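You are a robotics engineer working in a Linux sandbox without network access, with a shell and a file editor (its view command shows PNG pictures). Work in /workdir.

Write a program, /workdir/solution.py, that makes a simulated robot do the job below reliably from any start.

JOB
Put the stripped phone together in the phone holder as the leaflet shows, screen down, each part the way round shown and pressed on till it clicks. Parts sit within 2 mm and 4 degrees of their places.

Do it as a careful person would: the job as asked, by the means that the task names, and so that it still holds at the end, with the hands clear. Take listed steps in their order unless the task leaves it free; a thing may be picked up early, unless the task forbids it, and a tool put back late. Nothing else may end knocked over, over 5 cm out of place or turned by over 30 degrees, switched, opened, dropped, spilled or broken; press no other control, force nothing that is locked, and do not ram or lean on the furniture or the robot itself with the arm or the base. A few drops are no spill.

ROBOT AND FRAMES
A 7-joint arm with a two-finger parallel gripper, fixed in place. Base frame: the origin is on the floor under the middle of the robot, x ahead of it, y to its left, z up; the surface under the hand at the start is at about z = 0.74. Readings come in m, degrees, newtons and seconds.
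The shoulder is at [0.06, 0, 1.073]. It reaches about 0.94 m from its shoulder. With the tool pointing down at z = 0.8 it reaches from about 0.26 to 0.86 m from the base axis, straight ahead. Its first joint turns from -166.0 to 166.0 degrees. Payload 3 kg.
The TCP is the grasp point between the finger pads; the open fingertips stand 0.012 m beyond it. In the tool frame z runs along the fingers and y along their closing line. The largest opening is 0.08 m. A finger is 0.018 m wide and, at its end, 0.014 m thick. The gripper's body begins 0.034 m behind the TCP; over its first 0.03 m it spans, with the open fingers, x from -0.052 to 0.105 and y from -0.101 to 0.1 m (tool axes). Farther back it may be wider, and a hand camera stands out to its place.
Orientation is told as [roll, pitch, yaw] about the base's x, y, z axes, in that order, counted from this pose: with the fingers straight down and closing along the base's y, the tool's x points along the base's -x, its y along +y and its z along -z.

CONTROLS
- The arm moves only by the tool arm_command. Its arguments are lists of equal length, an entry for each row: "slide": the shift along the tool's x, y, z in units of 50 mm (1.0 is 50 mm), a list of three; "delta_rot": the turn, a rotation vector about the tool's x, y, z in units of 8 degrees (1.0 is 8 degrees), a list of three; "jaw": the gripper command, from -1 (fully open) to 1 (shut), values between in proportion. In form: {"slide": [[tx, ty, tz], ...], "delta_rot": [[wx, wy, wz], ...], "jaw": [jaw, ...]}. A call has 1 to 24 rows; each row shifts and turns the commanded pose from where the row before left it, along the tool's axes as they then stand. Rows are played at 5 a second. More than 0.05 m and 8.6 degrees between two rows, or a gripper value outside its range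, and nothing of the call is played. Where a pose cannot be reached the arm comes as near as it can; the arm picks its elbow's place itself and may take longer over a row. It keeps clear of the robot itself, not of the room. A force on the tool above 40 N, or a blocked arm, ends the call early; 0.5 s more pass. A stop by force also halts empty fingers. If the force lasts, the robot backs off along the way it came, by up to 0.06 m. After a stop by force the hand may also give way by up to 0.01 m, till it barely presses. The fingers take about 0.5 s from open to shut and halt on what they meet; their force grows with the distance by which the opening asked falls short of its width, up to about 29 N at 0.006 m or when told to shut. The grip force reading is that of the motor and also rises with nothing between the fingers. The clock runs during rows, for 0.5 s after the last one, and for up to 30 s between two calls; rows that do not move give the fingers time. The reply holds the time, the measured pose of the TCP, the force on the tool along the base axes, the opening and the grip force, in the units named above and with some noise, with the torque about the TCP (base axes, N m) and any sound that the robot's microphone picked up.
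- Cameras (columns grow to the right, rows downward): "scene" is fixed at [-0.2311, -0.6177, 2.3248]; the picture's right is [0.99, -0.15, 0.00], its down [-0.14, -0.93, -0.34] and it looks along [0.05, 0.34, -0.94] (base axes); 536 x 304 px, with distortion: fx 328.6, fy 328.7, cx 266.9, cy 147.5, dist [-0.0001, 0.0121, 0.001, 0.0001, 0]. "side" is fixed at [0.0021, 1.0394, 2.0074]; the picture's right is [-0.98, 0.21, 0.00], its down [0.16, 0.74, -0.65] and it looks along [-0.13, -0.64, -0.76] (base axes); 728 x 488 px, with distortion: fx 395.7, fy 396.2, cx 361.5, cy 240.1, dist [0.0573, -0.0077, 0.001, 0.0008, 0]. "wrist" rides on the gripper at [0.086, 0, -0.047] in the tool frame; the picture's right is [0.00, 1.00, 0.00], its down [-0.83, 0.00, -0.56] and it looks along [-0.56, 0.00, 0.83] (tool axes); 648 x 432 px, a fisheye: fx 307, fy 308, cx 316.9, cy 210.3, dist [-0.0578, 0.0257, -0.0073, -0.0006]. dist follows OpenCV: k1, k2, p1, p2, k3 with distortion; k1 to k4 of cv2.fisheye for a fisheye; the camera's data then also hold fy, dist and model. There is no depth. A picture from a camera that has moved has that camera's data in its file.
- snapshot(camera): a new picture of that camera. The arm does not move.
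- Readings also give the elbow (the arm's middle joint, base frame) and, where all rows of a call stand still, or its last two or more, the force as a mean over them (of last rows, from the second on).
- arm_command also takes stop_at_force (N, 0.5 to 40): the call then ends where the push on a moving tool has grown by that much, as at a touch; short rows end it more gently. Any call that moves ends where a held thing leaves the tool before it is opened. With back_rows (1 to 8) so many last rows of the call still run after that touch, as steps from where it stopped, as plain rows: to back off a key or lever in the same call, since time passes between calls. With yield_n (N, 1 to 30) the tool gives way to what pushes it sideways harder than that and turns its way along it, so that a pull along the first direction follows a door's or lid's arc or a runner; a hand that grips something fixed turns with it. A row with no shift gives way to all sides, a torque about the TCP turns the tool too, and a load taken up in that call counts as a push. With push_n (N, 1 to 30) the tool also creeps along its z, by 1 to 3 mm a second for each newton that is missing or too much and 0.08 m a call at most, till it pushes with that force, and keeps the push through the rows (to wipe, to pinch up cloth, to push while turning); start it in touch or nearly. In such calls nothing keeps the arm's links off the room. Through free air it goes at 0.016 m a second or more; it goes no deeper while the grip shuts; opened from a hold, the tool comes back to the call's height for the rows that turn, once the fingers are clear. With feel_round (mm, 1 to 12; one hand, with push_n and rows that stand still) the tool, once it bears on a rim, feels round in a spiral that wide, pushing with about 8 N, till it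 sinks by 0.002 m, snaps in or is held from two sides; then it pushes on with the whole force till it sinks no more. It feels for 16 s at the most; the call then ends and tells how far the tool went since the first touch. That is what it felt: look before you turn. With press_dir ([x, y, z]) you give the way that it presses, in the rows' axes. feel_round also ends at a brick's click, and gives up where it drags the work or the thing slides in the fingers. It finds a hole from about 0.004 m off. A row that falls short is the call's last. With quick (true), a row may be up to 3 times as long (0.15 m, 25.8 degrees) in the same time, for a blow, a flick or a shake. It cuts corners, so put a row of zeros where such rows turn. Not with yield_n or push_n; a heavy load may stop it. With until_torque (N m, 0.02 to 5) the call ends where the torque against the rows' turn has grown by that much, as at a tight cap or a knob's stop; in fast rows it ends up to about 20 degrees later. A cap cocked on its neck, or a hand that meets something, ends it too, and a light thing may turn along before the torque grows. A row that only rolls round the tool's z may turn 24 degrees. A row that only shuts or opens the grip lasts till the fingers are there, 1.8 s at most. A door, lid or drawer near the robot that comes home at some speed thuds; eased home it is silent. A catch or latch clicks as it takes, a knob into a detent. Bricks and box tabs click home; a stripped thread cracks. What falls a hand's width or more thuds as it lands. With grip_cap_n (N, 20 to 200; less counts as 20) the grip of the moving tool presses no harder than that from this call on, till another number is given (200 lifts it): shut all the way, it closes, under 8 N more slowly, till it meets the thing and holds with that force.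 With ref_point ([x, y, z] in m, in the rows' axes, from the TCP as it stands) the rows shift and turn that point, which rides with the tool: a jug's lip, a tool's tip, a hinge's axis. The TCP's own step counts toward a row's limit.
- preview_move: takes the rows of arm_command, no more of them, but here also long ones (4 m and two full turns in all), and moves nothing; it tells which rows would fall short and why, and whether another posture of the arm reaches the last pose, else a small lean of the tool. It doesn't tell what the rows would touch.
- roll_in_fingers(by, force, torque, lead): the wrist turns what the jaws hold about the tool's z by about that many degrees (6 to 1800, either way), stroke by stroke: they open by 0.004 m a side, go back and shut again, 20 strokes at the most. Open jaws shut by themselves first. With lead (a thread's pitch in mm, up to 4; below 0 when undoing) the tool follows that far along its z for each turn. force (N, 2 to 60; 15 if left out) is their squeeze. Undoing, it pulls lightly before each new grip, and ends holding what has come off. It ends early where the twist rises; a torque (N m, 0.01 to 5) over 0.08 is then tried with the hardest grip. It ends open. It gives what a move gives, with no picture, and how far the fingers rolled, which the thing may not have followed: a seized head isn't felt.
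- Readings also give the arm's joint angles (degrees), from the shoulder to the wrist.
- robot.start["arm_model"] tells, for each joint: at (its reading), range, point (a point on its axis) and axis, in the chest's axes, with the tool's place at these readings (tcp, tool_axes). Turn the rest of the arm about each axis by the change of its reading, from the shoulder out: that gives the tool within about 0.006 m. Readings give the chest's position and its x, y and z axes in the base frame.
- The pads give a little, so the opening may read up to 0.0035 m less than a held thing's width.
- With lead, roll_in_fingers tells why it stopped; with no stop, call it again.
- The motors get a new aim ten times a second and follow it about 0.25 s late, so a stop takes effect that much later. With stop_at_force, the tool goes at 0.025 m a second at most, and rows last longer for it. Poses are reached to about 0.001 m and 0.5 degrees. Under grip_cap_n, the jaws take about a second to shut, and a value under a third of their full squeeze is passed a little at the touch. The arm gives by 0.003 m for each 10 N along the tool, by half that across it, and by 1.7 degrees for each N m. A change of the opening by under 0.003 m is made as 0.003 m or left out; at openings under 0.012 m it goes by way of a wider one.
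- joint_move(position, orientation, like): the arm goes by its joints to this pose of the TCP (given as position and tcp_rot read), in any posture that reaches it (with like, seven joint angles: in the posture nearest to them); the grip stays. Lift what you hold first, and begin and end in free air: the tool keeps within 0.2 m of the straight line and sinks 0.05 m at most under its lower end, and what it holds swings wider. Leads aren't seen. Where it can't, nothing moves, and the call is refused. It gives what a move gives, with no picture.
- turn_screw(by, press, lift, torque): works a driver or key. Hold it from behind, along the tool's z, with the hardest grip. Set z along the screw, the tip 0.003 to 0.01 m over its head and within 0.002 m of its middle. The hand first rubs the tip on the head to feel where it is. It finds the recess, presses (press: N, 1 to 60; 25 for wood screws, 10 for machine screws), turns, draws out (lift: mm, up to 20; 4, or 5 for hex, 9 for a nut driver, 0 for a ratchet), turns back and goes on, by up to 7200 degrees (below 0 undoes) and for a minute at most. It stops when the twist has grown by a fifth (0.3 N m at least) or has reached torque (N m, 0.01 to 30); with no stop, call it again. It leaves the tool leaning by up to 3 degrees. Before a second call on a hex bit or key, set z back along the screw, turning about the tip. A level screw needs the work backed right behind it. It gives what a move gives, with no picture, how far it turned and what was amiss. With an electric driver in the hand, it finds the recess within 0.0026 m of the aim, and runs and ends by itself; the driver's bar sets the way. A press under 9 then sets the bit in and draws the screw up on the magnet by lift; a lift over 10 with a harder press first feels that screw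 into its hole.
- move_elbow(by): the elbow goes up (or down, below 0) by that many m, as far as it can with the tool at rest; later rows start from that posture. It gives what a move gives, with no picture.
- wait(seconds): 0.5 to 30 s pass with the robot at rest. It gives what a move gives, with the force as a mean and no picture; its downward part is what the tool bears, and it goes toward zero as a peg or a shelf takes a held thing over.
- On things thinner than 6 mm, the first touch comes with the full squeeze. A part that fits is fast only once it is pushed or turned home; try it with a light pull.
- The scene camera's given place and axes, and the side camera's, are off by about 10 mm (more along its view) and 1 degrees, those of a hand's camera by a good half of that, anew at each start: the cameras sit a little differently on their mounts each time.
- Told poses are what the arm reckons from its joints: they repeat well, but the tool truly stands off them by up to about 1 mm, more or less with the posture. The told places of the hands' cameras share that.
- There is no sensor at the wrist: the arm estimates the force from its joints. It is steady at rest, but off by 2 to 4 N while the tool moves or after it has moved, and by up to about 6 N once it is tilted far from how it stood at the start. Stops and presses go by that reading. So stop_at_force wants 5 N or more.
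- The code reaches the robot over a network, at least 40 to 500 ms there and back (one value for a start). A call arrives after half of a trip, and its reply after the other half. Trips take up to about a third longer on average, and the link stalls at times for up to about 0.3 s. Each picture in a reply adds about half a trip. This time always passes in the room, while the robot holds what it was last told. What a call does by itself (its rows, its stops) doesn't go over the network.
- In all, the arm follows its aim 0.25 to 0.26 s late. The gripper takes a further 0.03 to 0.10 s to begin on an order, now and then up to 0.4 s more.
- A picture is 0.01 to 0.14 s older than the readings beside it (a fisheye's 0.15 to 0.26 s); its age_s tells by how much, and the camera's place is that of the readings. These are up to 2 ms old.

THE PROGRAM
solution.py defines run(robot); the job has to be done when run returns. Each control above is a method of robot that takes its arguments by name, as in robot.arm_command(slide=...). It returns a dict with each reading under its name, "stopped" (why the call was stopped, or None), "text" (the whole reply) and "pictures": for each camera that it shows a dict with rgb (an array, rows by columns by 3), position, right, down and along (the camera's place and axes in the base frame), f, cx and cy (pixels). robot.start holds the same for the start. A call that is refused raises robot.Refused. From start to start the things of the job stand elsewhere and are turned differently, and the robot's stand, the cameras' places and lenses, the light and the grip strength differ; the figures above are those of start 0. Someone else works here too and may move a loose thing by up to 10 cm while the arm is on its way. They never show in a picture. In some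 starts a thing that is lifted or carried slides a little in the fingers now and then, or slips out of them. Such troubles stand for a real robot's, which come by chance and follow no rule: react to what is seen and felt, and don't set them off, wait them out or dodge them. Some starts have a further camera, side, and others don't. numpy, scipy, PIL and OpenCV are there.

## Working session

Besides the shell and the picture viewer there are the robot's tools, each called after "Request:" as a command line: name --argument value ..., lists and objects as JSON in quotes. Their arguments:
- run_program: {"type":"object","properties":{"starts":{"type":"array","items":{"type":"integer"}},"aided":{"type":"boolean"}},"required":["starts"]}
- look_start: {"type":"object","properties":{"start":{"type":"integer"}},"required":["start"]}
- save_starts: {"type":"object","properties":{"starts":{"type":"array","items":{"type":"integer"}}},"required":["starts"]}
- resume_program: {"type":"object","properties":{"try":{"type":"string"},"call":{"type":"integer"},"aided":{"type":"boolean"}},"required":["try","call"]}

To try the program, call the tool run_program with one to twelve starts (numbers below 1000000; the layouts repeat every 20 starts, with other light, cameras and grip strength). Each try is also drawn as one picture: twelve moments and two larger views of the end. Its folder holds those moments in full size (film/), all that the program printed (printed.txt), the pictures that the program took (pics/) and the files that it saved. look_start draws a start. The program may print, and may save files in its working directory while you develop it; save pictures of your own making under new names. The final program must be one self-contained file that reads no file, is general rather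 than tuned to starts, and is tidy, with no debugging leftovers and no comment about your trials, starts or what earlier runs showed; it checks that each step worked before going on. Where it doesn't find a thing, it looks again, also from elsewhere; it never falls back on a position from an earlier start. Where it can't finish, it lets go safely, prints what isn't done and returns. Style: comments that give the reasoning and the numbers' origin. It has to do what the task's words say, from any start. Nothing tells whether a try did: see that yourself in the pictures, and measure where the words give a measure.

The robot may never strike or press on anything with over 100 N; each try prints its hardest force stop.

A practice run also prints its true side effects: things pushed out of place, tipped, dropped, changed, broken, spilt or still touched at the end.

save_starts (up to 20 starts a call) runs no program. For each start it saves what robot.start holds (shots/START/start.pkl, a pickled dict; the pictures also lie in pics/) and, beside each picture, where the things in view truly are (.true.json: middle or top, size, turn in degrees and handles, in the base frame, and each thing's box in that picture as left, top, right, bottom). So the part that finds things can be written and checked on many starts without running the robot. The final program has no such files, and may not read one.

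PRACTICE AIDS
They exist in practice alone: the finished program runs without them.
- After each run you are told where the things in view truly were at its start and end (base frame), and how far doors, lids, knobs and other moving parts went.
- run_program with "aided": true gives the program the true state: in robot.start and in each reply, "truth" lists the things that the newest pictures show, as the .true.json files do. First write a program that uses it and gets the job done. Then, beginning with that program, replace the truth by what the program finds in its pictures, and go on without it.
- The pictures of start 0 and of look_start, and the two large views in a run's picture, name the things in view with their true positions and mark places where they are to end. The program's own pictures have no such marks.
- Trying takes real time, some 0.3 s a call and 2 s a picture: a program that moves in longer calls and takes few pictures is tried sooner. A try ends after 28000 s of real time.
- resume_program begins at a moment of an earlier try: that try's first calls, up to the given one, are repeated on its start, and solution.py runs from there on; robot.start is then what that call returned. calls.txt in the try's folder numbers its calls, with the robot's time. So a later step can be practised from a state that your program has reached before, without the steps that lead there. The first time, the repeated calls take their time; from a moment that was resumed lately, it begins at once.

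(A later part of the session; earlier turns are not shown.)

```bash
cd /workdir; cat src/e_job.py; cat dev/h_log.py dev/build.py dev/off.py
```

```text
# --------------------------------------------------------------------------------------
# The job
# --------------------------------------------------------------------------------------

TABLE = 740.0
MOUNT_SLACK = np.array([6, 6, 10, 0.7, 0.7, 0.7])
Grip = namedtuple('Grip', 'tool turn width opening')


def top_of(part):
    return max(s.top for s in part.shapes)


def length_of(part):
    return max(part.shapes[0].w, part.shapes[0].h)


def is_small(part):
    return length_of(part) < 20


def touched(gain):
    return gain > 4


class Job:
    def __init__(self, robot):
        self.arm = Arm(robot)
        self.holder = self.rest = self.floor = None
        self.frame_in_holder = pose(z=PAD_TOP)
        self.last_seen = {}
        self.done = []

    @property
    def clear(self):
        """The height of the TCP at which what it holds passes over everything on the mat."""
        return self.holder[2, 3] + 46 + TIP

    def find_holder(self):
        arm = self.arm
        view = arm.view_of(arm.robot.start)
        for _, where in search(view, HOLDER, MAT, pose(400, 0, TABLE), 600, 90):
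            arm.travel(viewpoint(where[:3, 3], 350, 25, arm.bearing(where)), TABLE + 310)
            found = locate(arm.look(), HOLDER, MAT, where, 60, 15, (15, 15, 15, 3, 3, 8))
            if found and found.support > 0.6:
                holder = levelled(found.pose)
                self.holder = holder if holder[:2, 1] @ holder[:2, 3] > 0 else holder @ pose(yaw=180)
                return
        raise Trouble('the holder is not to be found')

    def calibrate(self):
        arm, rough, told = self.arm, self.holder, self.arm.mount
        views, seen = [], []

        def disagreement(x):
            holder, mount = rough @ pose(*x[:4]), told @ nudge(x[4:])
            return np.concatenate([gap(holder, v.tool @ mount @ s) for v, s in zip(views, seen)] + [0.3 * x[4:] / MOUNT_SLACK])

        for turn, distance, angle, pitch in ((90, 190, 25, 0), (45, 150, 28, 0), (90, 130, 30, 20), (135, 160, 22, -20),
                                             (180, 170, 35, 25), (180, 140, 30, 0), (225, 150, 28, 0)):
            tool = viewpoint(apply(self.holder, (0, 0, PAD_TOP)), distance, angle, yaw_of(rough) + turn, pitch)
            if not arm.reaches(tool):
                continue
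            arm.travel(tool, 0)
            view = arm.look()
            found = locate(view, HOLDER, MAT, self.holder, 25, 8, (10, 10, 15, 3, 3, 5))
            if found and found.support > 0.7:
                views.append(view)
                seen.append(inv(view.camera) @ found.pose)
                x = least_squares(disagreement, np.zeros(10)).x
                self.holder, arm.mount = rough @ pose(*x[:4]), told @ nudge(x[4:])
        for v in views:
            v.camera = v.tool @ arm.mount
        found = fit(HOLDER, self.holder, views, (5, 5, 5, 0, 0, 2), mount_slack=MOUNT_SLACK)
        self.holder, arm.mount = found.pose, arm.mount @ found.mount
        self.floor = self.holder[2, 3] + PAD_TOP + FLOOR
        log('holder', ps(self.holder), 'mount', gap(told, arm.mount), 'support %.2f' % found.support, len(views))  #dbg

    def seat(self, part):
        return self.holder @ self.frame_in_holder @ pose(*part.seat) @ pose(z=FLOOR)

    def scenery(self):
        return [(HOLDER, self.holder)] + [(p.shapes, self.seat(p)) for p in self.done]

    def overview(self, x, y):
        self.arm.travel(viewpoint(apply(self.holder, (x, y, 0)), 270, 22, yaw_of(self.holder) + 180), self.clear)
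        return self.arm.look()

    def hints(self, part):
        if part.name in self.last_seen:
            yield self.last_seen[part.name]
        side = 235 if length_of(part) > 56.5 else -235
        if part.slot:
            if self.rest is not None:
                yield self.rest @ pose(*part.slot, PEDESTAL)
            found = locate(self.overview(side, -15), SMALL_REST, MAT, self.holder @ pose(side, -15), 120, 60, (5, 5, 0.5, 0.3, 0.3, 4))
            if found and found.support > 0.6:
                self.rest = levelled(found.pose)
                yield self.rest @ pose(*part.slot, PEDESTAL)
        for x, y in ((side, -15), (0, -15), (-side, -15)):
            about = self.holder @ pose(x, y, PEDESTAL)
            for _, where in search(self.overview(x, y), part.shapes, CREAM, about, 170, part.period / 2):
                yield where

    def plan_grip(self, part, where):
        arm, body = self.arm, part.shapes[0]
        tip = part.tip if where[2, 3] > self.holder[2, 3] + PEDESTAL - 2.5 else max(part.tip, 0.5)
        ways = [(turn, 0, 0, 0) for turn in (part.turn, part.turn - 180)]
        if not is_small(part):
            ways += [(180, 0, roll, shift) for roll, shift in ((1.5, 0), (3, 0), (4, 0), (4, -3), (4, -6)) for roll, shift in ((roll, shift), (-roll, -shift))]
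        ways += [(turn, pitch, 0, 0) for lean in range(0, 31, 5) for turn, pitch in ((270, lean), (90, -lean))]
        for turn, pitch, roll, shift in ways:
            width = body.h if turn % 180 == 0 else body.w
            tool = stance(where[:3, 3] + (0, 0, tip), yaw_of(where) + turn, pitch, roll) @ pose(0, shift, -TIP)
            if width < 72 and arm.reaches(tool):
                return Grip(tool, turn, width, min(80, width + 8 + 2 * abs(shift)))
        raise Trouble('the %s is out of reach' % part.name)

    def inspect(self, part, hint):
        arm = self.arm
        grip = self.plan_grip(part, hint)
        arm.jaw = 1 - max(grip.opening, 20) / 40
        arm.travel(viewpoint(hint[:3, 3], 120 if is_small(part) else 170, 18, *angles_of(grip.tool)), self.clear)
        steep = arm.look()
        slack = (3, 3, 1.5, 0.3, 0.3, 6 if part.period else 0)
        found = locate(steep, part.shapes, CREAM, hint, 16, min(20, part.period / 2), slack)
        log('  steep', found and (ps(found.pose), '%.2f' % found.support))  #dbg
        if not found or found.support < 0.5:
            return None
        grip = self.plan_grip(part, found.pose)
        arm.jaw = 1 - grip.opening / 40
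        arm.go(raised(grip.tool, 24))
        near = arm.look()
        found = fit(part.shapes, found.pose, [steep, near], slack, reach=4)
        alone = fit(part.shapes, found.pose, [near], (0.3, 0.3, 0.1, 0, 0, 0))
        log('  both', ps(found.pose), '%.2f %.2f' % (found.support, alone.support), gap(found.pose, alone.pose)[:3])  #dbg
        return alone.pose if alone.support > 0.4 else None

    def pick(self, part):
        arm = self.arm
        where = next((w for w in (self.inspect(part, h) for h in self.hints(part)) if w is not None), None)
        if where is None:
            raise Trouble('the %s is not to be found' % part.name)
        self.last_seen[part.name] = where
        grip = self.plan_grip(part, where)
        log('  grip', grip.turn, angles_of(grip.tool)[1:], 'spare %.0f' % arm.spare_reach(grip.tool))  #dbg
        arm.settle(raised(grip.tool, top_of(part) - part.tip + 2))
        arm.descend(grip.tool[2, 3], 2.5, touched)
        before = gap(grip.tool, arm.here)  #dbg
        arm.set_jaws(0, rows=8, grip_cap_n=20)
        held = inv(arm.here) @ where
        log('  gripped %.1f of %.1f, %.0f N, load %.0f' % (arm.opening, grip.width, arm.reply['grip_force'], arm.load), before[:3], gap(grip.tool, arm.here)[:3])  #dbg
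        if not -2.5 < arm.opening - grip.width < 1:
            raise Trouble('the %s is not between the fingers' % part.name)
        held = pose(held[0, 3], 0, held[2, 3]) @ inv(stance((0, 0, 0), grip.turn, angles_of(grip.tool)[1]))
        found, _ = self.in_hand(part, grip, held, 'gripped')
        if part is PARTS[0] and found.support > 0.5:
            arm.mount = pose(y=-np.clip(found.pose[1, 3], -1, 1)) @ arm.mount
        arm.go(raised(arm.aim, 9), step=3, still=0)
        return grip, held

    def in_hand(self, part, grip, held, label):
        arm = self.arm
        arm.label, arm.extra = label, dict(held=held, part=part.name, frame=self.frame_in_holder, holder=self.holder, floor=self.floor)  #dbg
        view = arm.look()
        expected = view.tool @ held
        across = grip.turn % 180 == 0
        extent = (0, 1, 2.5, 8, 0, 0) if across else (1, 0, 2.5, 0, 8, 0)
        slide = 0.3 if is_small(part) else 2
        slack = (slide, 1, 2, 4, 2, 0.5) if across else (1, slide, 2, 2, 4, 0.5)
        found = fit(part.shapes, sweep(view, part.shapes, raised(expected, 0.7), extent), [view], slack, prior=expected)
        log('  %s' % label, (inv(view.tool) @ found.pose - held)[:3, 3], gap(expected, found.pose)[3:], '%.2f' % found.support, 'opening %.1f' % arm.opening)  #dbg
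        return found._replace(pose=inv(view.tool) @ found.pose), view

    def set_down(self, grip, target):
        arm = self.arm
        arm.settle(raised(target, 6))
        arm.trace = ''  #dbg
        gain = arm.descend(target[2, 3] - 3, 1.2, touched)
        log('  down', gap(target, arm.here), arm.trace)  #dbg
        arm.set_jaws(grip.width + 4)

    def square(self, part, grip):
        arm, clicks = self.arm, self.arm.clicks
        tool = self.seat(part) @ stance((0, 0, TIP + 3.4), grip.turn)
        tool[2, 3] += self.floor - self.seat(part)[2, 3] + part.seat[2]
        arm.settle(tool)
        arm.set_jaws(0, rows=8)
        arm.trace = ''  #dbg
        arm.descend(tool[2, 3] - 5, 1, lambda gain: gain > 7 or arm.clicks > clicks)
        log('  square', arm.opening, gap(tool, arm.here)[:3], arm.trace)  #dbg
        arm.set_jaws(grip.width + 4)

    def press(self, part, clicks):
        arm, seat = self.arm, self.seat(part)
        home = self.floor + part.pressed + TIP
        arm.go(raised(arm.here, max(5, home + 7 - arm.here[2, 3])), step=4, still=0)
        arm.set_jaws(part.spread)
        arm.settle(stance([*seat[:2, 3], home + 3.5], yaw_of(seat) + part.turn), 0.7)
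        arm.trace = ''  #dbg
        arm.descend(home - 18, 1.3, lambda gain: gain > (7 if arm.clicks > clicks or not part.pressed else 30))
        proud = arm.here[2, 3] - home
        log('  press', ' '.join('%.1f:%s' % (float(s.split(':')[0]) - 18, s.split(':')[1]) for s in arm.trace.split()))  #dbg
        arm.go(raised(arm.here, 20), step=5, still=0)
        return proud

    def mount_part(self, part):
        arm = self.arm
        log('====', part.name, arm.robot.n)  #dbg
        while True:
            grip, held = self.pick(part)
            if (grip.turn - part.turn) % 180 == 0 and abs(angles_of(grip.tool)[1]) < 1:
                break
            spot = self.holder @ pose(0, -105)
            target = spot @ inv(held)
            arm.travel(raised(target, 20), self.clear)
            self.set_down(grip, target)
            arm.go(raised(arm.here, 15), step=4, still=0)
            self.last_seen[part.name] = spot
        arm.travel(raised(self.seat(part) @ inv(held), 20), self.clear)
        found, view = self.in_hand(part, grip, held, 'hover')
        kept = np.zeros(6)
        if not is_small(part) and found.support > 0.45:
            kept[3:5] = np.clip(gap(held, found.pose)[3:5], -3, 3)
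            held = found.pose
        found = fit(HOLDER, self.holder, [view], (1, 1, 0.5, 0, 0, 0.5), self.scenery()[1:] + [(part.shapes, view.tool @ held)])
        log('  holder at hover', gap(self.holder, found.pose), '%.2f' % found.support, found.count)  #dbg
        self.holder = found.pose
        clicks = arm.clicks
        self.set_down(grip, self.seat(part) @ nudge(kept) @ inv(held))
        if is_small(part) and part.period and arm.clicks == clicks:
            self.square(part, grip)
        proud = self.press(part, clicks)
        arm.jaw = 0
        arm.travel(viewpoint(self.seat(part)[:3, 3], 130, 18, yaw_of(self.holder) + part.turn), self.clear)
        arm.label = 'check'  #dbg
        view = arm.look()
        found = fit(part.shapes, self.seat(part), [view], (1, 1, 0.3, 0.1, 0.1, 3 if part.period else 0), self.scenery())
        log('  RESULT', part.name, 'proud %.1f' % proud, gap(self.seat(part), found.pose)[[0, 1, 5]], '%.2f' % found.support, 'clicks', arm.clicks)  #dbg
        if not self.done:
            holder = fit(HOLDER, self.holder, [view], (1, 1, 0.5, 0, 0, 0.5), [(part.shapes, found.pose)]).pose
            x, y, _, _, _, yaw = gap(holder, found.pose)
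            log('  frame in holder', gap(holder, found.pose))  #dbg
            self.frame_in_holder = pose(x, y, PAD_TOP, yaw)
            self.floor += proud
        self.done.append(part)


def run(robot):
    job = Job(robot)
    job.find_holder()
    job.calibrate()
    for part in PARTS:
        job.mount_part(part)
    job.arm.go(raised(job.arm.aim, 120))


# ======================= development harness =======================
import pickle as _pk, time as _time, traceback as _tb, sys as _sys
np.set_printoptions(precision=2, suppress=True, linewidth=200)
_LOG = open('log.txt', 'w'); _META = []; _T0 = _time.time()
def log(*a): print(*a, file=_LOG); _LOG.flush()
def ps(m): return '[%.1f %.1f %.1f | %.1f %.1f %.1f]' % (*m[:3, 3], *Rotation.from_matrix(m[:3, :3]).as_euler('xyz', degrees=True)[::-1])
class _Robot:
    def __init__(s, r): s.r = r; s.start = r.start; s.Refused = r.Refused; s.n = 0; s.truth = r.start.get('truth'); s.known = {}; s.note(s.truth)
    def note(s, truth):
        for t in truth or []:
            if 'size' not in t or any(k in t['name'] for k in ('thumb','plug','controller')): continue
            new = (tuple(np.round(1e3 * np.array(t['centre']))), t['yaw'], t['tilt']); old = s.known.get(t['name'])
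            if old and (norm(np.subtract(new[0], old[0])) > 0.5 or new[1:] != old[1:]): log('      truth', t['name'], [int(v) for v in new[0]], new[1:])
            s.known[t['name']] = new
    def __getattr__(s, name):
        def call(**kw):
            s.n += 1; r = getattr(s.r, name)(**kw)
            if name == 'snapshot': s.truth = r.get('truth'); s.note(s.truth)
            extra = [l for l in r['text'].split('\n') if l.split(':')[0] not in ('t','position','tcp_rot','force','moment','grip_width','grip_force','joint angles','elbow','chest position','chest axes','stops so far','mean force') and not l.startswith('joints allow')]
            if name != 'snapshot' and extra: log('      #%d %s: %s' % (s.n, name, ' | '.join(extra)))
            return r
        return call
_look = Arm.look
def _look2(s):
    v = _look(s); v.n = s.robot.n
    _META.append(dict(n=s.robot.n, tool=s.here, opening=s.opening, mount=s.mount, truth=s.robot.truth, label=s.__dict__.pop('label', _sys._getframe(1).f_code.co_name), part=_STATE.get('part'), extra=s.__dict__.pop('extra', {})))
    _pk.dump(_META, open('meta.pkl', 'wb')); return v
Arm.look = _look2
_STATE = {}
_mp = Job.mount_part
def _mp2(s, part):
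    _STATE['part'] = part.name; return _mp(s, part)
Job.mount_part = _mp2
_run = run
def run(robot):
    robot = _Robot(robot)
    try: _run(robot)
    except Exception: log(_tb.format_exc()); print('EXC', _tb.format_exc().splitlines()[-1])
    log('calls', robot.n, 'time %.0f' % (_time.time() - _T0))
import glob,sys,re
t=''.join(open(f).read() for f in sorted(glob.glob('/workdir/src/*.py')))
clean=''.join(l for l in t.splitlines(True) if not l.rstrip().endswith('#dbg'))
open('/workdir/dev/prog.py','w').write(clean)
if len(sys.argv)>1:
    if sys.argv[1]=='-': open('/workdir/solution.py','w').write(clean)
    else: open('/workdir/solution.py','w').write(t+''.join(open(f).read() for f in sys.argv[1:]))
import sys,time,json,pickle,glob,os; sys.path.insert(0,'/workdir/dev')
from prog import *
np.set_printoptions(precision=2,suppress=True,linewidth=200)
def ps(m): return '[%.1f %.1f %.1f | %.1f %.1f %.1f]' % (*m[:3, 3], *Rotation.from_matrix(m[:3, :3]).as_euler('xyz', degrees=True)[::-1])
def rundir(r):
    return r if os.path.isdir(r) else glob.glob('/workdir/runs/'+r)[0]
def metas(run):
    M=pickle.load(open(rundir(run)+'/meta.pkl','rb'))
    F=sorted(glob.glob(rundir(run)+'/pics/*_wrist.png'),key=lambda f:int(os.path.basename(f).split('_')[0]))[-len(M):]
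    for m,f in zip(M,F): m['file']=f[:-4]
    return M
def view(run,m,mount=None):
    f=m['file']; pic=json.load(open(f+'.json')); pic['rgb']=cv2.imread(f+'.png')[...,::-1]
    v=View(pic,m['tool'],m['opening'],m['mount'] if mount is None else mount); v.n=m['n']; return v
def overlay(v,shapes,where,others=(),k=4,box=None,text='',gamma=0.8,reach=1.5):
    e=v.expect(shapes,where,others)
    if box is None:
        p=v.project(apply(where,rims(shapes[:1],0.8)[0])); c=(p.min(0)+p.max(0))/2; h=(p.max(0)-p.min(0)).max()/2+12
    else: c,h=np.array(box[:2],float),box[2]
    S=k if k>20 else int(2*h*k); k=S/(2*h)
    M=np.array([[k,0,S/2-k*c[0]],[0,k,S/2-k*c[1]]]); im=cv2.warpAffine(v.rgb,M,(S,S),flags=cv2.INTER_CUBIC)
    im=np.ascontiguousarray((255*(np.clip(im,0,255)/255)**gamma).astype(np.uint8))
    if len(e.points):
        p=e.pixels; found,weight,_=v.measure(e,reach); miss=np.abs(np.sum((p-found)*e.across,1))
        for q,w,m in zip(p@M[:,:2].T+M[:,2],weight,miss):
            cv2.circle(im,(int(q[0]*4),int(q[1]*4)),3,(0,255,0) if w>0.5 and m<0.8 else (255,0,0) if w>0.5 else (255,0,255),-1,cv2.LINE_AA,2)
    for i,t in enumerate(text.split('\n')): cv2.putText(im,t,(3,13+13*i),0,0.42,(255,255,0),2); cv2.putText(im,t,(3,13+13*i),0,0.42,(0,0,0),1)
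    return im
def sheet(ims,cols,f='/workdir/v/a.png'):
    ims=list(ims)
    while len(ims)%cols: ims.append(0*ims[0])
    cv2.imwrite(f,np.vstack([np.hstack(ims[k:k+cols]) for k in range(0,len(ims),cols)])[...,::-1])
```

```bash
cd /workdir; ls runs/019_start7 runs/019_start7/film | head -40; cat runs/019_start7/log.txt | cut -c1-260; echo; cat runs/019_start18/log.txt | cut -c1-260
```

```text
runs/019_start7:
calls.txt
film
film.png
log.txt
meta.pkl
pics
printed.txt
solution.py

runs/019_start7/film:
00_0s.png
01_12s.png
02_32s.png
03_42s.png
04_60s.png
05_72s.png
06_91s.png
07_101s.png
08_121s.png
09_136s.png
10_161s.png
11_177s.png
holder [469.0 348.4 740.6 | -45.0 0.0 0.0] mount [ 1.34  5.39  2.22  0.05  0.46 -0.29] support 0.94 7
==== frame 19
  steep ('[572.5 125.1 751.7 | -46.8 0.3 0.1]', '0.90')
  both [572.5 125.2 751.4 | -46.8 0.3 0.1] 0.84 0.81 [-0.01  0.   -0.01]
  grip 180 [0. 0.] spare 267
  gripped 56.2 of 56.8, 19 N, load 1 [-0.28  0.25  0.03] [-0.35  0.32  0.03]
  gripped [ 0.03 -0.06 -0.22] [-0.23 -0.04 -0.39] 0.73 opening 56.2
      truth phone frame [469, 349, 779] (-46.0, 0)
  hover [ 0.06 -0.02 -0.25] [-0.26 -0.03 -0.4 ] 0.69 opening 56.2
  holder at hover [-0.06 -0.35 -0.28  0.    0.    0.04] 0.90 215
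  down [ 0.17 -0.07 -0.58  0.2   0.   -0.21] 7.8:-1 6.5:-1 5.6:-0 4.5:0 3.7:1 3.6:6 
  press 2.1:0 1.2:0 0.4:0 -0.3:3 -0.3:5 -0.3:7
      truth phone frame [469, 349, 760] (-45.0, 0)
  RESULT frame proud -0.3 [-0.04  0.19  0.25] 0.83 clicks 0
  frame in holder [-0.    0.19 17.45 -0.01  0.13  0.28]
==== headphone module 63
  steep ('[250.5 442.9 750.4 | -50.6 -0.0 -0.0]', '0.91')
  both [250.7 442.9 750.1 | -50.4 -0.1 -0.1] 0.95 0.99 [ 0.04  0.03 -0.02]
  grip 90 [0. 0.] spare 311
  gripped 11.6 of 12.5, 18 N, load 0 [ 0.02 -0.15 -0.22] [-0.69 -0.09 -0.12]
      truth headphone module [250, 443, 754] (-50.0, 2)
  gripped [-0.06 -0.09 -2.07] [-0.45 -1.7   0.01] 0.78 opening 11.6
      truth headphone module [443, 398, 785] (-45.0, 2)
  hover [-0.06 -0.13 -2.06] [-1.1  -2.26 -0.01] 0.94 opening 11.6
  holder at hover [ 0.35  0.23  0.02  0.    0.   -0.03] 0.81 353
  down [-0.29  0.22 -1.17 -0.    0.1   0.24] 7.8:-0 6.8:-0 5.5:0 4.6:0 4.4:2 4.2:5 
      #96 arm_command: heard: snap
  square 11.299999999999999 [0.53 0.16 1.3 ] 4.8:2 4.7:3 3.7:3* 
  press 2.1:0 1.2:0 0.2:0 0.0:3 -0.1:6 -0.2:8
      truth headphone module [443, 399, 763] (-44.0, 0)
  RESULT headphone module proud -0.2 [0.03 0.15 0.49] 0.79 clicks 1
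==== earpiece 110
  steep ('[223.6 475.3 751.3 | -49.9 0.1 -0.0]', '0.89')
  both [223.6 475.2 751.7 | -49.9 0.2 -0.0] 0.79 0.86 [ 0.21  0.   -0.  ]
  grip 90 [0. 0.] spare 292
      #119 arm_command: stopped in row 2: the held thing left the tool; the commanded pose is now the measured one
Traceback (most recent call last):
  File "solution.py", line 926, in run
    try: _run(robot)
         ~~~~^^^^^^^
  File "solution.py", line 886, in run
    job.mount_part(part)
    ~~~~~~~~~~~~~~^^^^^^
  File "solution.py", line 921, in _mp2
    _STATE['part'] = part.name; return _mp(s, part)
                                       ~~~^^^^^^^^^
  File "solution.py", line 843, in mount_part
    grip, held = self.pick(part)
                 ~~~~~~~~~^^^^^^
  File "solution.py", line 782, in pick
    arm.set_jaws(0, rows=8, grip_cap_n=20)
    ~~~~~~~~~~~~^^^^^^^^^^^^^^^^^^^^^^^^^^
  File "solution.py", line 612, in set_jaws
    self.play([self.aim] * rows, **options)
    ~~~~~~~~~^^^^^^^^^^^^^^^^^^^^^^^^^^^^^^
  File "solution.py", line 557, in play
    raise Trouble('the arm stopped: %s' % self.reply['stopped'])
<run_path>.Trouble: the arm stopped: stopped in row 2: the held thing left the tool; the commanded pose is now the measured one

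calls 119 time 469

holder [504.1 525.3 740.1 | -45.1 0.0 0.0] mount [ 0.1   2.36 -0.06 -0.08 -0.27  0.07] support 0.94 6
==== frame 18
  steep ('[606.8 297.3 751.3 | -44.6 0.4 0.2]', '0.85')
  both [607.0 297.3 751.5 | -44.7 0.2 0.2] 0.77 0.71 [0.04 0.02 0.04]
  grip 180 [0. 0.] spare 175
  gripped 56.1 of 56.8, 18 N, load 1 [0.05 0.49 0.92] [-0.09  0.21  0.72]
  gripped [-0.16 -0.09  0.32] [ 0.21  0.24 -0.09] 0.65 opening 56.1
      truth phone frame [502, 529, 778] (-45.0, 1)
  hover [-0.81 -0.    0.06] [ 0.21  0.7  -0.06] 0.39 opening 56.0
  holder at hover [ 0.35  0.05 -0.03  0.    0.    0.08] 0.88 234
  down [-0.08 -0.47 -1.92 -0.1  -0.3   0.24] 8.0:0 6.7:-0 6.4:3 6.2:4 4.9:4 
  press 2.5:0 1.5:2 1.5:5 1.4:7 1.4:8
      truth phone frame [502, 528, 761] (-45.0, 1)
  RESULT frame proud 1.4 [ 0.16  0.41 -0.41] 0.33 clicks 0
  frame in holder [ 0.27  0.46 17.8  -0.01  0.08 -0.33]
==== headphone module 57
  steep ('[270.5 523.9 749.0 | -38.7 -0.0 0.0]', '0.98')
  both [270.2 523.3 751.4 | -38.7 -0.0 -0.0] 0.88 0.90 [ 0.05  0.17 -0.03]
  grip 90 [0. 0.] spare 232
  gripped 11.4 of 12.5, 16 N, load 0 [-0.2  -0.08 -0.45] [-0.2  -0.08 -0.35]
      truth headphone module [270, 524, 754] (-38.0, 2)
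  gripped [-0.04 -0.04 -0.64] [-1.27  0.02  0.04] 0.79 opening 11.4
      truth headphone module [478, 574, 782] (-45.0, 1)
  hover [0.01 0.   0.5 ] [-0.67  0.36  0.12] 0.93 opening 11.3
  holder at hover [-0.22 -0.14  0.03  0.    0.   -0.04] 0.81 339
  down [-0.13 -0.14 -3.81 -0.4  -0.    0.27] 7.8:-0 7.0:1 6.8:4 
  square 11.1 [-0.64  0.22  0.5 ] 4.9:2 4.7:4 4.6:4 4.5:8 
  press 3.0:2 2.8:4 2.8:6 2.8:8 2.7:9 2.7:10 2.6:12 2.6:16 2.5:17 2.5:19 2.4:20 2.4:22 2.4:24 2.3:27 2.3:30 2.3:31
      truth phone frame [498, 531, 761] (-46.0, 1)
      truth headphone module [483, 574, 766] (-45.0, 11)
  RESULT headphone module proud 2.3 [-0.4  -1.1   0.52] 0.12 clicks 0
==== earpiece 118
  steep ('[237.2 549.8 751.3 | -38.7 0.0 -0.0]', '0.86')
  both [237.4 549.5 751.6 | -39.3 -0.0 -0.0] 0.63 0.87 [ 0.06  0.01 -0.  ]
  grip 90 [0. 0.] spare 219
  gripped 6.8 of 8.1, 29 N, load 1 [-0.06 -0.14 -0.19] [-0.18 -0.3   0.11]
      truth grilled earpiece [238, 550, 753] (-39.0, 1)
  gripped [ 0.02 -0.   -0.03] [-2.63 -0.4   0.01] 0.85 opening 6.8
      truth grilled earpiece [468, 563, 782] (-45.0, 1)
  hover [-0.03 -0.   -0.22] [-2.88  0.8  -0.01] 0.60 opening 6.8
  holder at hover [-0.15 -0.11 -0.06  0.    0.   -0.07] 0.83 288
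  down [-0.34 -0.05 -4.73 -0.1   0.2   0.1 ] 8.0:-1 7.8:1 7.8:4 7.7:5 
      #145 arm_command: stopped in row 1: the force on the tool passed its limit at 40 N (the readings are from after the stop); the commanded pose is now the measured one
Traceback (most recent call last):
  File "solution.py", line 926, in run
    try: _run(robot)
         ~~~~^^^^^^^
  File "solution.py", line 886, in run
    job.mount_part(part)
    ~~~~~~~~~~~~~~^^^^^^
  File "solution.py", line 921, in _mp2
    _STATE['part'] = part.name; return _mp(s, part)
                                       ~~~^^^^^^^^^
  File "solution.py", line 864, in mount_part
    self.square(part, grip)
    ~~~~~~~~~~~^^^^^^^^^^^^
  File "solution.py", line 820, in square
    arm.set_jaws(0, rows=8)
    ~~~~~~~~~~~~^^^^^^^^^^^
  File "solution.py", line 612, in set_jaws
    self.play([self.aim] * rows, **options)
    ~~~~~~~~~^^^^^^^^^^^^^^^^^^^^^^^^^^^^^^
  File "solution.py", line 557, in play
    raise Trouble('the arm stopped: %s' % self.reply['stopped'])
<run_path>.Trouble: the arm stopped: stopped in row 1: the force on the tool passed its limit at 40 N (the readings are from after the stop); the commanded pose is now the measured one

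calls 145 time 540
```

```bash
cd /workdir; tail -32 runs/019_start8/log.txt | cut -c1-260; echo; tail -32 runs/019_start12/log.txt | cut -c1-260
```

```text
  steep ('[337.7 538.8 751.4 | -41.9 0.5 0.1]', '0.95')
  both [337.5 538.8 750.8 | -41.8 1.5 -0.2] 0.89 0.87 [ 0.18 -0.08  0.13]
  grip 180 [0. 0.] spare 191
  gripped 55.8 of 56.2, 16 N, load -2 [ 0.23  0.11 -0.48] [-0.03 -0.33 -0.58]
  gripped [-0.36  0.04 -0.38] [-0.63 -0.18 -0.07] 0.95 opening 55.8
      #350 arm_command: stopped in row 1: the held thing left the tool; the commanded pose is now the measured one
Traceback (most recent call last):
  File "solution.py", line 926, in run
    try: _run(robot)
         ~~~~^^^^^^^
  File "solution.py", line 886, in run
    job.mount_part(part)
    ~~~~~~~~~~~~~~^^^^^^
  File "solution.py", line 921, in _mp2
    _STATE['part'] = part.name; return _mp(s, part)
                                       ~~~^^^^^^^^^
  File "solution.py", line 852, in mount_part
    arm.travel(raised(self.seat(part) @ inv(held), 20), self.clear)
    ~~~~~~~~~~^^^^^^^^^^^^^^^^^^^^^^^^^^^^^^^^^^^^^^^^^^^^^^^^^^^^^
  File "solution.py", line 580, in travel
    self.go(raised(self.aim, height - self.aim[2, 3]), still=0)
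    ~~~~~~~^^^^^^^^^^^^^^^^^^^^^^^^^^^^^^^^^^^^^^^^^^^^^^^^^^^^
  File "solution.py", line 566, in go
    self.play([stance(origin + k * way, *(start + k * (end - start))) for k in np.arange(1, count + 1) / count]
    ~~~~~~~~~^^^^^^^^^^^^^^^^^^^^^^^^^^^^^^^^^^^^^^^^^^^^^^^^^^^^^^^^^^^^^^^^^^^^^^^^^^^^^^^^^^^^^^^^^^^^^^^^^^
  File "solution.py", line 557, in play
    raise Trouble('the arm stopped: %s' % self.reply['stopped'])
<run_path>.Trouble: the arm stopped: stopped in row 1: the held thing left the tool; the commanded pose is now the measured one

calls 350 time 769

  both [314.9 584.3 751.5 | -37.9 0.4 0.1] 0.90 0.89 [-0.04  0.05 -0.03]
  grip 180 [0. 0.] spare 160
  gripped 55.6 of 56.2, 18 N, load -0 [ 0.25  0.48 -0.62] [ 0.25  0.48 -0.62]
      truth inner cover [314, 584, 753] (-38.0, 1)
  gripped [-0.14  0.03 -0.32] [-0.71  0.04 -0.16] 0.95 opening 55.6
      #344 arm_command: stopped in row 4: the held thing left the tool; the commanded pose is now the measured one
Traceback (most recent call last):
  File "solution.py", line 926, in run
    try: _run(robot)
         ~~~~^^^^^^^
  File "solution.py", line 886, in run
    job.mount_part(part)
    ~~~~~~~~~~~~~~^^^^^^
  File "solution.py", line 921, in _mp2
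    _STATE['part'] = part.name; return _mp(s, part)
                                       ~~~^^^^^^^^^
  File "solution.py", line 852, in mount_part
    arm.travel(raised(self.seat(part) @ inv(held), 20), self.clear)
    ~~~~~~~~~~^^^^^^^^^^^^^^^^^^^^^^^^^^^^^^^^^^^^^^^^^^^^^^^^^^^^^
  File "solution.py", line 582, in travel
    self.go(raised(target, height - target[2, 3]), still=0)
    ~~~~~~~^^^^^^^^^^^^^^^^^^^^^^^^^^^^^^^^^^^^^^^^^^^^^^^^
  File "solution.py", line 566, in go
    self.play([stance(origin + k * way, *(start + k * (end - start))) for k in np.arange(1, count + 1) / count]
    ~~~~~~~~~^^^^^^^^^^^^^^^^^^^^^^^^^^^^^^^^^^^^^^^^^^^^^^^^^^^^^^^^^^^^^^^^^^^^^^^^^^^^^^^^^^^^^^^^^^^^^^^^^^
  File "solution.py", line 557, in play
    raise Trouble('the arm stopped: %s' % self.reply['stopped'])
<run_path>.Trouble: the arm stopped: stopped in row 4: the held thing left the tool; the commanded pose is now the measured one

calls 344 time 802
```

```bash
cd /workdir; cat runs/019_start7/printed.txt | tail -20; tail -8 runs/019_start7/calls.txt | cut -c1-400; tail -8 runs/019_start8/calls.txt | cut -c1-400; tail -8 runs/019_start12/calls.txt | cut -c1-400; for s in 3 4 5 6 10 13 15 19; do echo == $s; grep -E "^  (gripped \[|hover)|====" runs/019_start$s/log.txt | cut -c1-100 | paste - - - | cut -c1-220; done
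```

```text
EXC <run_path>.Trouble: the arm stopped: stopped in row 2: the held thing left the tool; the commanded pose is now the measured one
112 167.9 s snapshot
113 169.5 s arm_command
114 169.6 s snapshot
115 170.8 s arm_command
116 172.8 s arm_command
117 174.8 s arm_command
118 176.2 s arm_command
119 177.2 s arm_command
343 571.0 s arm_command
344 573.1 s arm_command
345 575.2 s arm_command
346 576.8 s arm_command
347 579.5 s arm_command
348 579.7 s snapshot
349 581.5 s arm_command
350 582.8 s arm_command
337 515.4 s arm_command
338 517.4 s arm_command
339 518.8 s arm_command
340 521.4 s arm_command
341 521.5 s snapshot
342 523.1 s arm_command
343 524.0 s arm_command
344 525.5 s arm_command
== 3
==== frame 20	  gripped [ 0.14 -0.48 -0.58] [ 1.41  0.41 -0.15] 0.61 opening 56.2	  hover [ 0.11  0.02 -0.54] [ 1.45  0.43 -0.15] 0.56 opening 56.2
==== headphone module 66	  gripped [ 0.1   0.23 -0.83] [ 2.37 -0.25  0.13] 0.89 opening 11.3	  hover [-0.06  0.21 -0.99] [-1.33 -0.18  0.1 ] 0.85 opening 11.3
==== earpiece 126	  gripped [-0.01 -0.   -0.55] [-3.49  0.33 -0.01] 0.94 opening 6.8	  hover [ 0.02  0.   -0.52] [-0.77 -0.21  0.  ] 0.67 opening 6.8
==== coin motor 176	  gripped [ 0.04  0.25 -0.21] [ 0.03  0.47 -0.  ] 0.99 opening 9.5	  hover [ 0.08  0.28 -0.3 ] [ 1.14  0.58 -0.  ] 1.00 opening 9.7
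==== main board 220	  gripped [ 0.09  0.07 -0.24] [ 0.11 -0.15 -0.11] 0.81 opening 52.2	  hover [-0.1   0.05 -0.24] [ 0.03  0.24 -0.17] 0.86 opening 52.2
==== camera 261	  gripped [-0.07 -0.07  0.22] [-1.61 -2.15 -0.01] 0.89 opening 9.7	  hover [-0.04  0.12  0.11] [-1.43 -0.04 -0.01] 0.91 opening 9.7
==== charging board 316	  gripped [ 0.18 -0.06 -0.55] [-1.24  0.29 -0.26] 0.79 opening 43.0	  hover [-0.16 -0.06 -0.33] [-1.29  0.48 -0.33] 0.81 opening 43.0
==== inner cover 355	  gripped [-0.46  0.13 -0.17] [-0.26  0.12  0.07] 0.88 opening 55.6	  hover [-0.63  0.13 -0.15] [-0.16 -0.    0.07] 0.96 opening 55.6
==== loudspeaker 400	  gripped [ 0.34  0.14 -0.67] [-0.88  1.55 -0.03] 1.00 opening 52.6	  hover [ 0.22  0.11 -0.57] [-0.74  1.36 -0.04] 0.95 opening 52.6
==== battery 442	  gripped [ 0.07  0.13 -0.69] [-0.69  0.18 -0.14] 0.89 opening 52.4	  hover [-0.46  0.15 -0.2 ] [-0.78  0.   -0.11] 0.87 opening 52.4
==== back shell 486	  gripped [-0.3   0.15 -0.46] [-0.78  0.06 -0.06] 0.84 opening 59.0	  hover [-0.23  0.16 -0.46] [-0.86  0.   -0.05] 0.80 opening 59.0
== 4
==== frame 19	  gripped [-0.23  0.02 -0.18] [-0.26 -0.14  0.12] 0.69 opening 56.2	  hover [-0.17 -0.01 -0.21] [-0.26 -0.14  0.1 ] 0.67 opening 56.2
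==== headphone module 68	  gripped [-0.03 -0.01 -0.98] [-0.73 -0.92 -0.03] 0.91 opening 11.4	  hover [-0.02 -0.   -0.98] [-0.92 -0.97 -0.03] 0.94 opening 11.4
==== earpiece 118	  gripped [ 0.03  0.01 -0.6 ] [-2.84 -3.59  0.03] 0.97 opening 7.0	  hover [ 0.01  0.01 -0.68] [-2.87 -2.79  0.02] 0.99 opening 7.0
==== coin motor 171	  gripped [ 0.05 -0.03 -0.8 ] [ 0.09 -0.1  -0.  ] 0.93 opening 9.8	  hover [ 0.07  0.05 -0.8 ] [ 0.01  0.84 -0.  ] 1.00 opening 9.8
==== main board 208	  gripped [ 0.14 -0.07 -0.35] [-0.65 -0.1  -0.34] 0.79 opening 52.2	  hover [ 0.09 -0.07 -0.33] [-0.59 -0.02 -0.36] 0.81 opening 52.2
==== camera 253	  gripped [-0.15  0.01 -0.66] [-2.29 -3.77 -0.02] 0.86 opening 9.8	  hover [-0.07  0.59 -0.97] [-2.72 -2.01 -0.02] 0.89 opening 9.8
==== charging board 304	  gripped [-0.31 -0.19  0.47] [ 0.31 -0.13 -0.43] 0.76 opening 43.0	  hover [-0.36 -0.18  0.43] [ 0.54  0.09 -0.59] 0.76 opening 43.0
==== inner cover 346	  gripped [-0.44  0.06 -0.42] [-1.   -0.56 -0.23] 0.89 opening 55.6	  hover [-0.43  0.05 -0.37] [-0.96 -0.38 -0.2 ] 0.94 opening 55.6
==== loudspeaker 389	  gripped [-0.09 -0.15 -0.32] [ 0.8  -0.05  0.09] 0.99 opening 52.6	  hover [-0.04 -0.14 -0.35] [ 0.82 -0.08  0.05] 0.93 opening 52.6
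==== battery 433	  gripped [-0.27  0.    0.  ] [-0.74  0.14 -0.23] 0.92 opening 52.2	  hover [-0.74  0.05  0.53] [-0.88 -0.03 -0.15] 0.81 opening 52.2
==== back shell 476	  gripped [-0.11  0.08 -0.62] [-0.92  0.4  -0.05] 0.88 opening 59.2	  hover [-0.09  0.06 -0.62] [-0.91  0.38 -0.06] 0.90 opening 59.2
== 5
==== frame 19	  gripped [ 0.18 -0.07 -0.27] [0.11 0.45 0.19] 0.64 opening 56.2	  hover [ 0.17  0.02 -0.28] [0.25 0.48 0.21] 0.67 opening 56.2
==== headphone module 61	  gripped [-0.06  0.04 -0.34] [-0.84  0.38  0.1 ] 0.81 opening 11.4	  hover [-0.12  0.13 -0.31] [-2.21  2.12  0.08] 0.93 opening 11.4
==== earpiece 115	  gripped [-0.01 -0.   -1.19] [-4.46 -0.24  0.  ] 0.96 opening 6.8	  hover [-0.03 -0.   -1.29] [-4.2  -0.05  0.  ] 0.93 opening 6.8
==== coin motor 164	  gripped [ 0.07 -0.02 -0.  ] [ 1.13  0.28 -0.  ] 0.96 opening 9.5	  hover [0.07 0.01 0.14] [ 0.12  0.27 -0.  ] 0.92 opening 9.5
==== main board 205	  gripped [ 0.43 -0.06 -0.59] [ 0.7  -0.27 -0.27] 0.76 opening 52.1	  hover [ 0.55 -0.08 -0.71] [ 0.69 -0.08 -0.43] 0.76 opening 52.1
==== camera 249	  gripped [-0.07  0.03 -0.95] [ 0.87 -1.35  0.  ] 0.77 opening 9.9	  hover [-0.01 -0.11 -1.25] [ 1.32 -0.08  0.02] 0.86 opening 9.9
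==== charging board 297	  gripped [-0.01 -0.09 -0.89] [ 2.15 -0.18 -0.28] 0.80 opening 42.9	  hover [-0.32 -0.13 -0.67] [ 2.13  1.36 -0.23] 0.74 opening 42.9
==== inner cover 339	  gripped [ 0.15 -0.06 -0.45] [ 1.34 -0.47  0.1 ] 0.90 opening 55.5	  hover [-0.04 -0.06 -0.41] [ 1.49 -0.72  0.05] 0.92 opening 55.5
==== loudspeaker 381	  gripped [ 0.6  -0.07 -0.84] [ 0.85 -0.28  0.  ] 0.90 opening 52.4	  hover [ 0.54 -0.05 -0.82] [ 0.86 -0.43 -0.01] 0.71 opening 52.4
==== battery 428	  gripped [ 0.04 -0.01 -0.6 ] [-0.46  0.17 -0.08] 0.90 opening 52.4	  hover [-0.16 -0.01 -0.33] [-0.31  0.11 -0.17] 0.90 opening 52.4
==== back shell 471	  gripped [ 0.03  0.13 -0.16] [-0.92  0.09 -0.07] 0.91 opening 59.3	  hover [ 0.12  0.14 -0.19] [-0.85  0.02 -0.07] 0.92 opening 59.3
== 6
==== frame 19	  gripped [-0.23  0.11 -0.31] [-0.03 -0.39  0.02] 0.70 opening 55.9	  hover [-0.24 -0.02 -0.3 ] [ 0.1  -0.37 -0.02] 0.63 opening 55.9
==== headphone module 69	  gripped [-0.04  0.02 -0.55] [-1.07  0.8   0.06] 0.83 opening 11.4	  hover [-0.06  0.08 -0.54] [-2.22  1.5   0.05] 0.92 opening 11.4
==== earpiece 122	  gripped [-0.01  0.01 -1.23] [-3.9  -0.98  0.01] 0.99 opening 6.8	  hover [-0.04  0.01 -1.37] [-3.42 -1.55  0.01] 1.00 opening 6.8
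==== coin motor 169	  gripped [ 0.01  0.02 -0.56] [ 0.6   0.12 -0.  ] 0.92 opening 9.9	  hover [ 0.01 -0.05 -0.49] [-0.03 -0.68 -0.  ] 0.96 opening 9.9
==== main board 206	  gripped [ 0.22 -0.08 -0.43] [-0.22 -0.7   0.01] 0.73 opening 52.1	  hover [ 0.01 -0.07 -0.35] [-0.2  -0.23 -0.08] 0.74 opening 52.1
==== camera 248	  gripped [-0.07  0.04 -0.18] [-0.25 -2.13 -0.01] 0.83 opening 9.9	  hover [-0.03  0.06 -0.23] [-0.41 -1.12 -0.01] 0.81 opening 9.9
==== charging board 294	  gripped [-0.53 -0.11 -0.69] [ 3.52 -0.94 -0.25] 0.83 opening 42.9	  hover [-0.73 -0.14 -0.53] [ 3.69  0.38 -0.2 ] 0.71 opening 42.9
==== inner cover 334	  gripped [-0.57  0.03 -0.57] [-0.69 -0.9   0.22] 0.88 opening 55.9	  hover [-0.52  0.05 -0.6 ] [-0.61 -0.81  0.15] 0.92 opening 55.9
==== loudspeaker 375	  gripped [ 0.76 -0.02 -0.78] [ 0.03 -0.32 -0.1 ] 0.77 opening 52.4	  hover [ 0.23 -0.02 -0.5 ] [-0.   -0.39 -0.04] 0.68 opening 52.4
==== battery 414	  gripped [ 0.13 -0.01 -0.  ] [-0.01  0.04  0.11] 0.89 opening 52.4	  hover [-0.3   0.05  0.51] [0.08 0.01 0.11] 0.81 opening 52.4
==== back shell 456	  gripped [-0.14 -0.05 -0.22] [ 0.73  0.03 -0.09] 0.94 opening 59.3	  hover [ 0.01 -0.07 -0.31] [ 0.83 -0.09 -0.09] 0.95 opening 59.3
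== 10
==== frame 19	  gripped [ 0.27 -0.13  0.07] [-0.1   0.35 -0.12] 0.71 opening 56.1	  hover [0.24 0.01 0.1 ] [-0.06  0.37 -0.16] 0.63 opening 56.1
==== headphone module 62	  gripped [ 0.12 -0.03 -1.01] [ 3.59 -3.35 -0.09] 0.79 opening 11.6	  hover [-0.05 -0.1  -1.24] [-1.13 -4.06 -0.13] 0.87 opening 11.4
==== earpiece 116	  gripped [ 0.    0.   -0.37] [-2.72 -2.14  0.01] 0.88 opening 6.9	  hover [-0.01  0.   -0.42] [-2.6  -2.2   0.02] 0.98 opening 6.9
==== coin motor 168	  gripped [ 0.02  0.05 -0.35] [ 0.31  0.58 -0.  ] 0.90 opening 9.7	  hover [ 0.04 -0.03 -0.55] [ 2.83 -0.8   0.  ] 0.94 opening 9.7
==== main board 213	  gripped [ 0.48 -0.02 -0.63] [-0.79 -0.03 -0.22] 0.76 opening 52.2	  hover [ 0.43 -0.02 -0.68] [-0.86  0.28 -0.25] 0.75 opening 52.2
==== camera 262	  gripped [-0.06 -0.05 -0.47] [-3.13 -1.65 -0.03] 0.92 opening 9.8	  hover [-0.08  0.33 -0.46] [-2.53 -2.26 -0.02] 0.90 opening 9.8
==== charging board 306	  gripped [ 0.1   0.   -0.34] [ 0.3   0.63 -0.19] 0.74 opening 43.0	  hover [-0.08 -0.03 -0.24] [ 0.15 -0.06 -0.19] 0.64 opening 43.0
==== inner cover 348	  gripped [-0.11  0.1  -0.43] [-0.84 -0.36 -0.28] 0.87 opening 55.7	  hover [-0.09  0.08 -0.39] [-0.82 -0.14 -0.29] 0.93 opening 55.7
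==== loudspeaker 389	  gripped [ 0.52  0.04 -0.61] [-0.44  0.43  0.04] 0.99 opening 52.5	  hover [ 0.34  0.01 -0.56] [-0.48  0.74  0.12] 0.80 opening 52.5
==== battery 430	  gripped [-0.04 -0.   -0.11] [-0.13  0.01 -0.07] 0.94 opening 52.2	  hover [-0.41  0.03  0.33] [-0.11  0.04 -0.06] 0.81 opening 52.2
==== back shell 469	  gripped [-0.09 -0.04 -0.4 ] [ 0.78  0.07 -0.11] 0.87 opening 59.1	  hover [-0.03 -0.01 -0.42] [ 0.79  0.03 -0.11] 0.81 opening 59.0
== 13
==== frame 18	  gripped [-0.31  0.01 -0.13] [0.14 0.13 0.13] 0.68 opening 56.1	  hover [-0.3  -0.03 -0.12] [0.22 0.12 0.08] 0.65 opening 56.1
==== headphone module 67	  gripped [ 0.09 -0.   -0.93] [3.13 1.34 0.05] 0.87 opening 11.3	  hover [-0.08  0.08 -1.08] [-1.48  2.62 -0.01] 0.93 opening 11.3
==== earpiece 122	  gripped [ 0.03 -0.    0.  ] [-2.97 -1.9   0.01] 0.87 opening 6.9	  hover [ 0.02 -0.    0.01] [-3.08 -2.31  0.02] 0.84 opening 7.0
==== coin motor 164	  gripped [ 0.09  0.06 -0.46] [ 0.76  0.96 -0.  ] 0.93 opening 9.5	  hover [ 0.1  -0.02 -0.41] [ 0.42 -0.21 -0.  ] 1.00 opening 9.7
==== main board 200	  gripped [-0.08 -0.04 -0.44] [-0.23  0.08 -0.19] 0.74 opening 52.4	  hover [-0.06 -0.04 -0.51] [-0.29  0.24 -0.23] 0.76 opening 52.4
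==== camera 243	  gripped [-0.11 -0.11 -0.49] [-0.67 -2.84 -0.01] 0.78 opening 9.7	  hover [-0.14 -0.07 -0.44] [-0.83 -3.58 -0.01] 0.78 opening 9.7
==== charging board 289	  gripped [-0.25 -0.15 -0.78] [ 1.99 -0.22 -0.26] 0.79 opening 43.0	  hover [-0.51 -0.18 -0.6 ] [ 1.89  0.7  -0.1 ] 0.68 opening 43.0
==== inner cover 332	  gripped [ 0.39  0.01 -0.21] [-0.09 -0.57 -0.03] 0.89 opening 44.8	  gripped [ 0.12 -0.    0.07] [ 0.03  0.03 -0.09] 0.89 opening 55.7
  hover [-0.04 -0.01  0.12] [ 0.01 -0.23 -0.05] 0.88 opening 55.7	==== loudspeaker 415	  gripped [-0.34  0.03  0.3 ] [-0.19  0.15  0.13] 0.92 opening 13.6
  gripped [-0.72 -0.01  0.1 ] [-0.17 -0.41  0.09] 0.81 opening 52.6	  hover [-0.52 -0.04  0.04] [ 0.17 -0.35  0.12] 0.87 opening 52.6	==== battery 489
  gripped [ 0.4   0.05 -0.17] [-0.73  0.35  0.05] 0.97 opening 52.4	  hover [0.02 0.05 0.24] [-0.78  0.28 -0.  ] 0.87 opening 52.4	==== back shell 529
  gripped [ 0.04  0.02 -0.55] [0.08 0.06 0.31] 0.86 opening 59.1	  hover [-0.09  0.02 -0.32] [0.01 0.09 0.19] 0.90 opening 58.9	
== 15
==== frame 20	  gripped [ 0.24  0.13 -0.25] [-1.03  0.36 -0.09] 0.69 opening 56.3	  hover [ 0.19  0.   -0.23] [-1.01  0.39 -0.08] 0.66 opening 56.3
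==== headphone module 65	  gripped [ 0.01 -0.07  0.03] [1.08 0.16 0.09] 0.88 opening 11.2	  hover [-0.1  -0.05 -0.06] [-1.67  0.31  0.08] 0.87 opening 11.2
==== earpiece 115	  gripped [ 0.03 -0.    0.46] [-3.42 -0.32 -0.  ] 0.98 opening 6.7	  hover [ 0.02 -0.    0.53] [ 0.55 -0.56  0.  ] 0.67 opening 6.7
==== coin motor 152	  gripped [ 0.06 -0.02  0.3 ] [-0.31  0.24  0.  ] 0.93 opening 9.5	  hover [0.08 0.03 0.2 ] [ 0.92  0.82 -0.  ] 0.91 opening 9.5
==== main board 194	  gripped [-0.17 -0.11 -0.25] [ 0.15 -0.27  0.47] 0.76 opening 52.4	  hover [-0.17 -0.11 -0.28] [ 0.11 -0.3   0.41] 0.77 opening 52.4
==== camera 236	  gripped [-0.11 -0.02 -0.2 ] [-3.63 -3.05 -0.03] 0.90 opening 9.7	  hover [ 0.03  0.53 -1.18] [-3.1   2.92 -0.04] 0.82 opening 9.7
==== charging board 282	  gripped [ 0.33 -0.1  -0.43] [ 0.29 -0.15 -0.18] 0.75 opening 43.0	  hover [-0.22 -0.2  -0.09] [ 0.55 -0.18 -0.28] 0.69 opening 43.0
==== inner cover 324	  gripped [-0.16 -0.03 -0.39] [-0.3  -0.33  0.1 ] 0.90 opening 55.6	  hover [-0.21 -0.02 -0.38] [-0.27 -0.43  0.07] 0.97 opening 55.6
==== loudspeaker 367	  gripped [ 0.45  0.04 -0.48] [-1.46  0.15  0.19] 0.98 opening 52.6	  hover [ 0.42  0.04 -0.47] [-1.45  0.3   0.2 ] 0.89 opening 52.6
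==== battery 406	  gripped [ 0.01 -0.03  0.04] [0.17 0.28 0.07] 0.90 opening 52.2	  hover [-0.61 -0.05  0.5 ] [-0.09 -0.01  0.06] 0.86 opening 52.2
==== back shell 448	  gripped [ 0.05 -0.15 -0.79] [ 1.34  0.21 -0.15] 0.89 opening 59.2	  hover [ 0.09 -0.16 -0.79] [ 1.35  0.18 -0.16] 0.90 opening 59.2
== 19
==== frame 20	  gripped [-0.48 -0.09 -0.09] [ 0.73  0.2  -0.01] 0.72 opening 56.0	  hover [-0.49  0.02 -0.08] [ 0.73  0.19 -0.  ] 0.64 opening 56.0
==== headphone module 59	  gripped [-0.01  0.29 -1.49] [0.97 3.17 0.02] 0.75 opening 11.5	  hover [-0.11  0.21 -1.59] [-1.11  2.14 -0.05] 0.93 opening 11.5
==== earpiece 109	  gripped [ 0.01 -0.   -0.76] [-3.76 -0.21  0.  ] 0.94 opening 6.7	  hover [-0.02 -0.   -0.93] [-3.07  0.44 -0.01] 0.55 opening 6.7
==== coin motor 153	  gripped [-0.03  0.14 -0.77] [-1.08 -0.   -0.  ] 0.87 opening 9.6	  hover [ 0.05  0.19 -1.02] [ 1.87  0.7  -0.  ] 0.90 opening 9.6
==== main board 194	  gripped [-0.02  0.02 -0.16] [ 0.88 -0.49  0.07] 0.81 opening 52.2	  hover [ 0.16 -0.01 -0.31] [ 0.81 -0.52  0.01] 0.78 opening 52.2
==== camera 248	  gripped [-0.05 -0.13 -1.4 ] [-5.36 -3.48 -0.05] 0.76 opening 9.9	  hover [-0.15  0.02 -1.41] [-4.43 -3.94 -0.04] 0.81 opening 9.9
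==== charging board 293	  gripped [-0.72 -0.17 -0.73] [ 2.71  1.13 -0.5 ] 0.79 opening 42.9	  hover [-0.3  -0.12 -0.97] [ 2.27  2.15 -0.08] 0.73 opening 42.9
==== inner cover 338	  gripped [-0.37  0.08 -0.03] [ 0.15 -0.68 -0.22] 0.90 opening 55.7	  hover [-0.32  0.08  0.01] [ 0.2  -0.45 -0.21] 0.89 opening 55.7
==== loudspeaker 378	  gripped [ 0.46  0.1  -1.07] [ 0.87 -0.4   0.06] 1.00 opening 52.5	  hover [ 0.46  0.11 -1.1 ] [ 0.76 -0.45  0.08] 0.81 opening 52.5
==== battery 425	  gripped [-0.3   0.1  -0.41] [-0.65 -0.15 -0.07] 0.89 opening 52.2	  hover [-0.64  0.08 -0.05] [-0.74 -0.29 -0.13] 0.87 opening 52.2
==== back shell 474	  gripped [ 0.2   0.14 -0.61] [-0.94 -0.16  0.11] 0.89 opening 59.2	  hover [ 0.23  0.12 -0.62] [-0.92 -0.18  0.12] 0.89 opening 59.2
```

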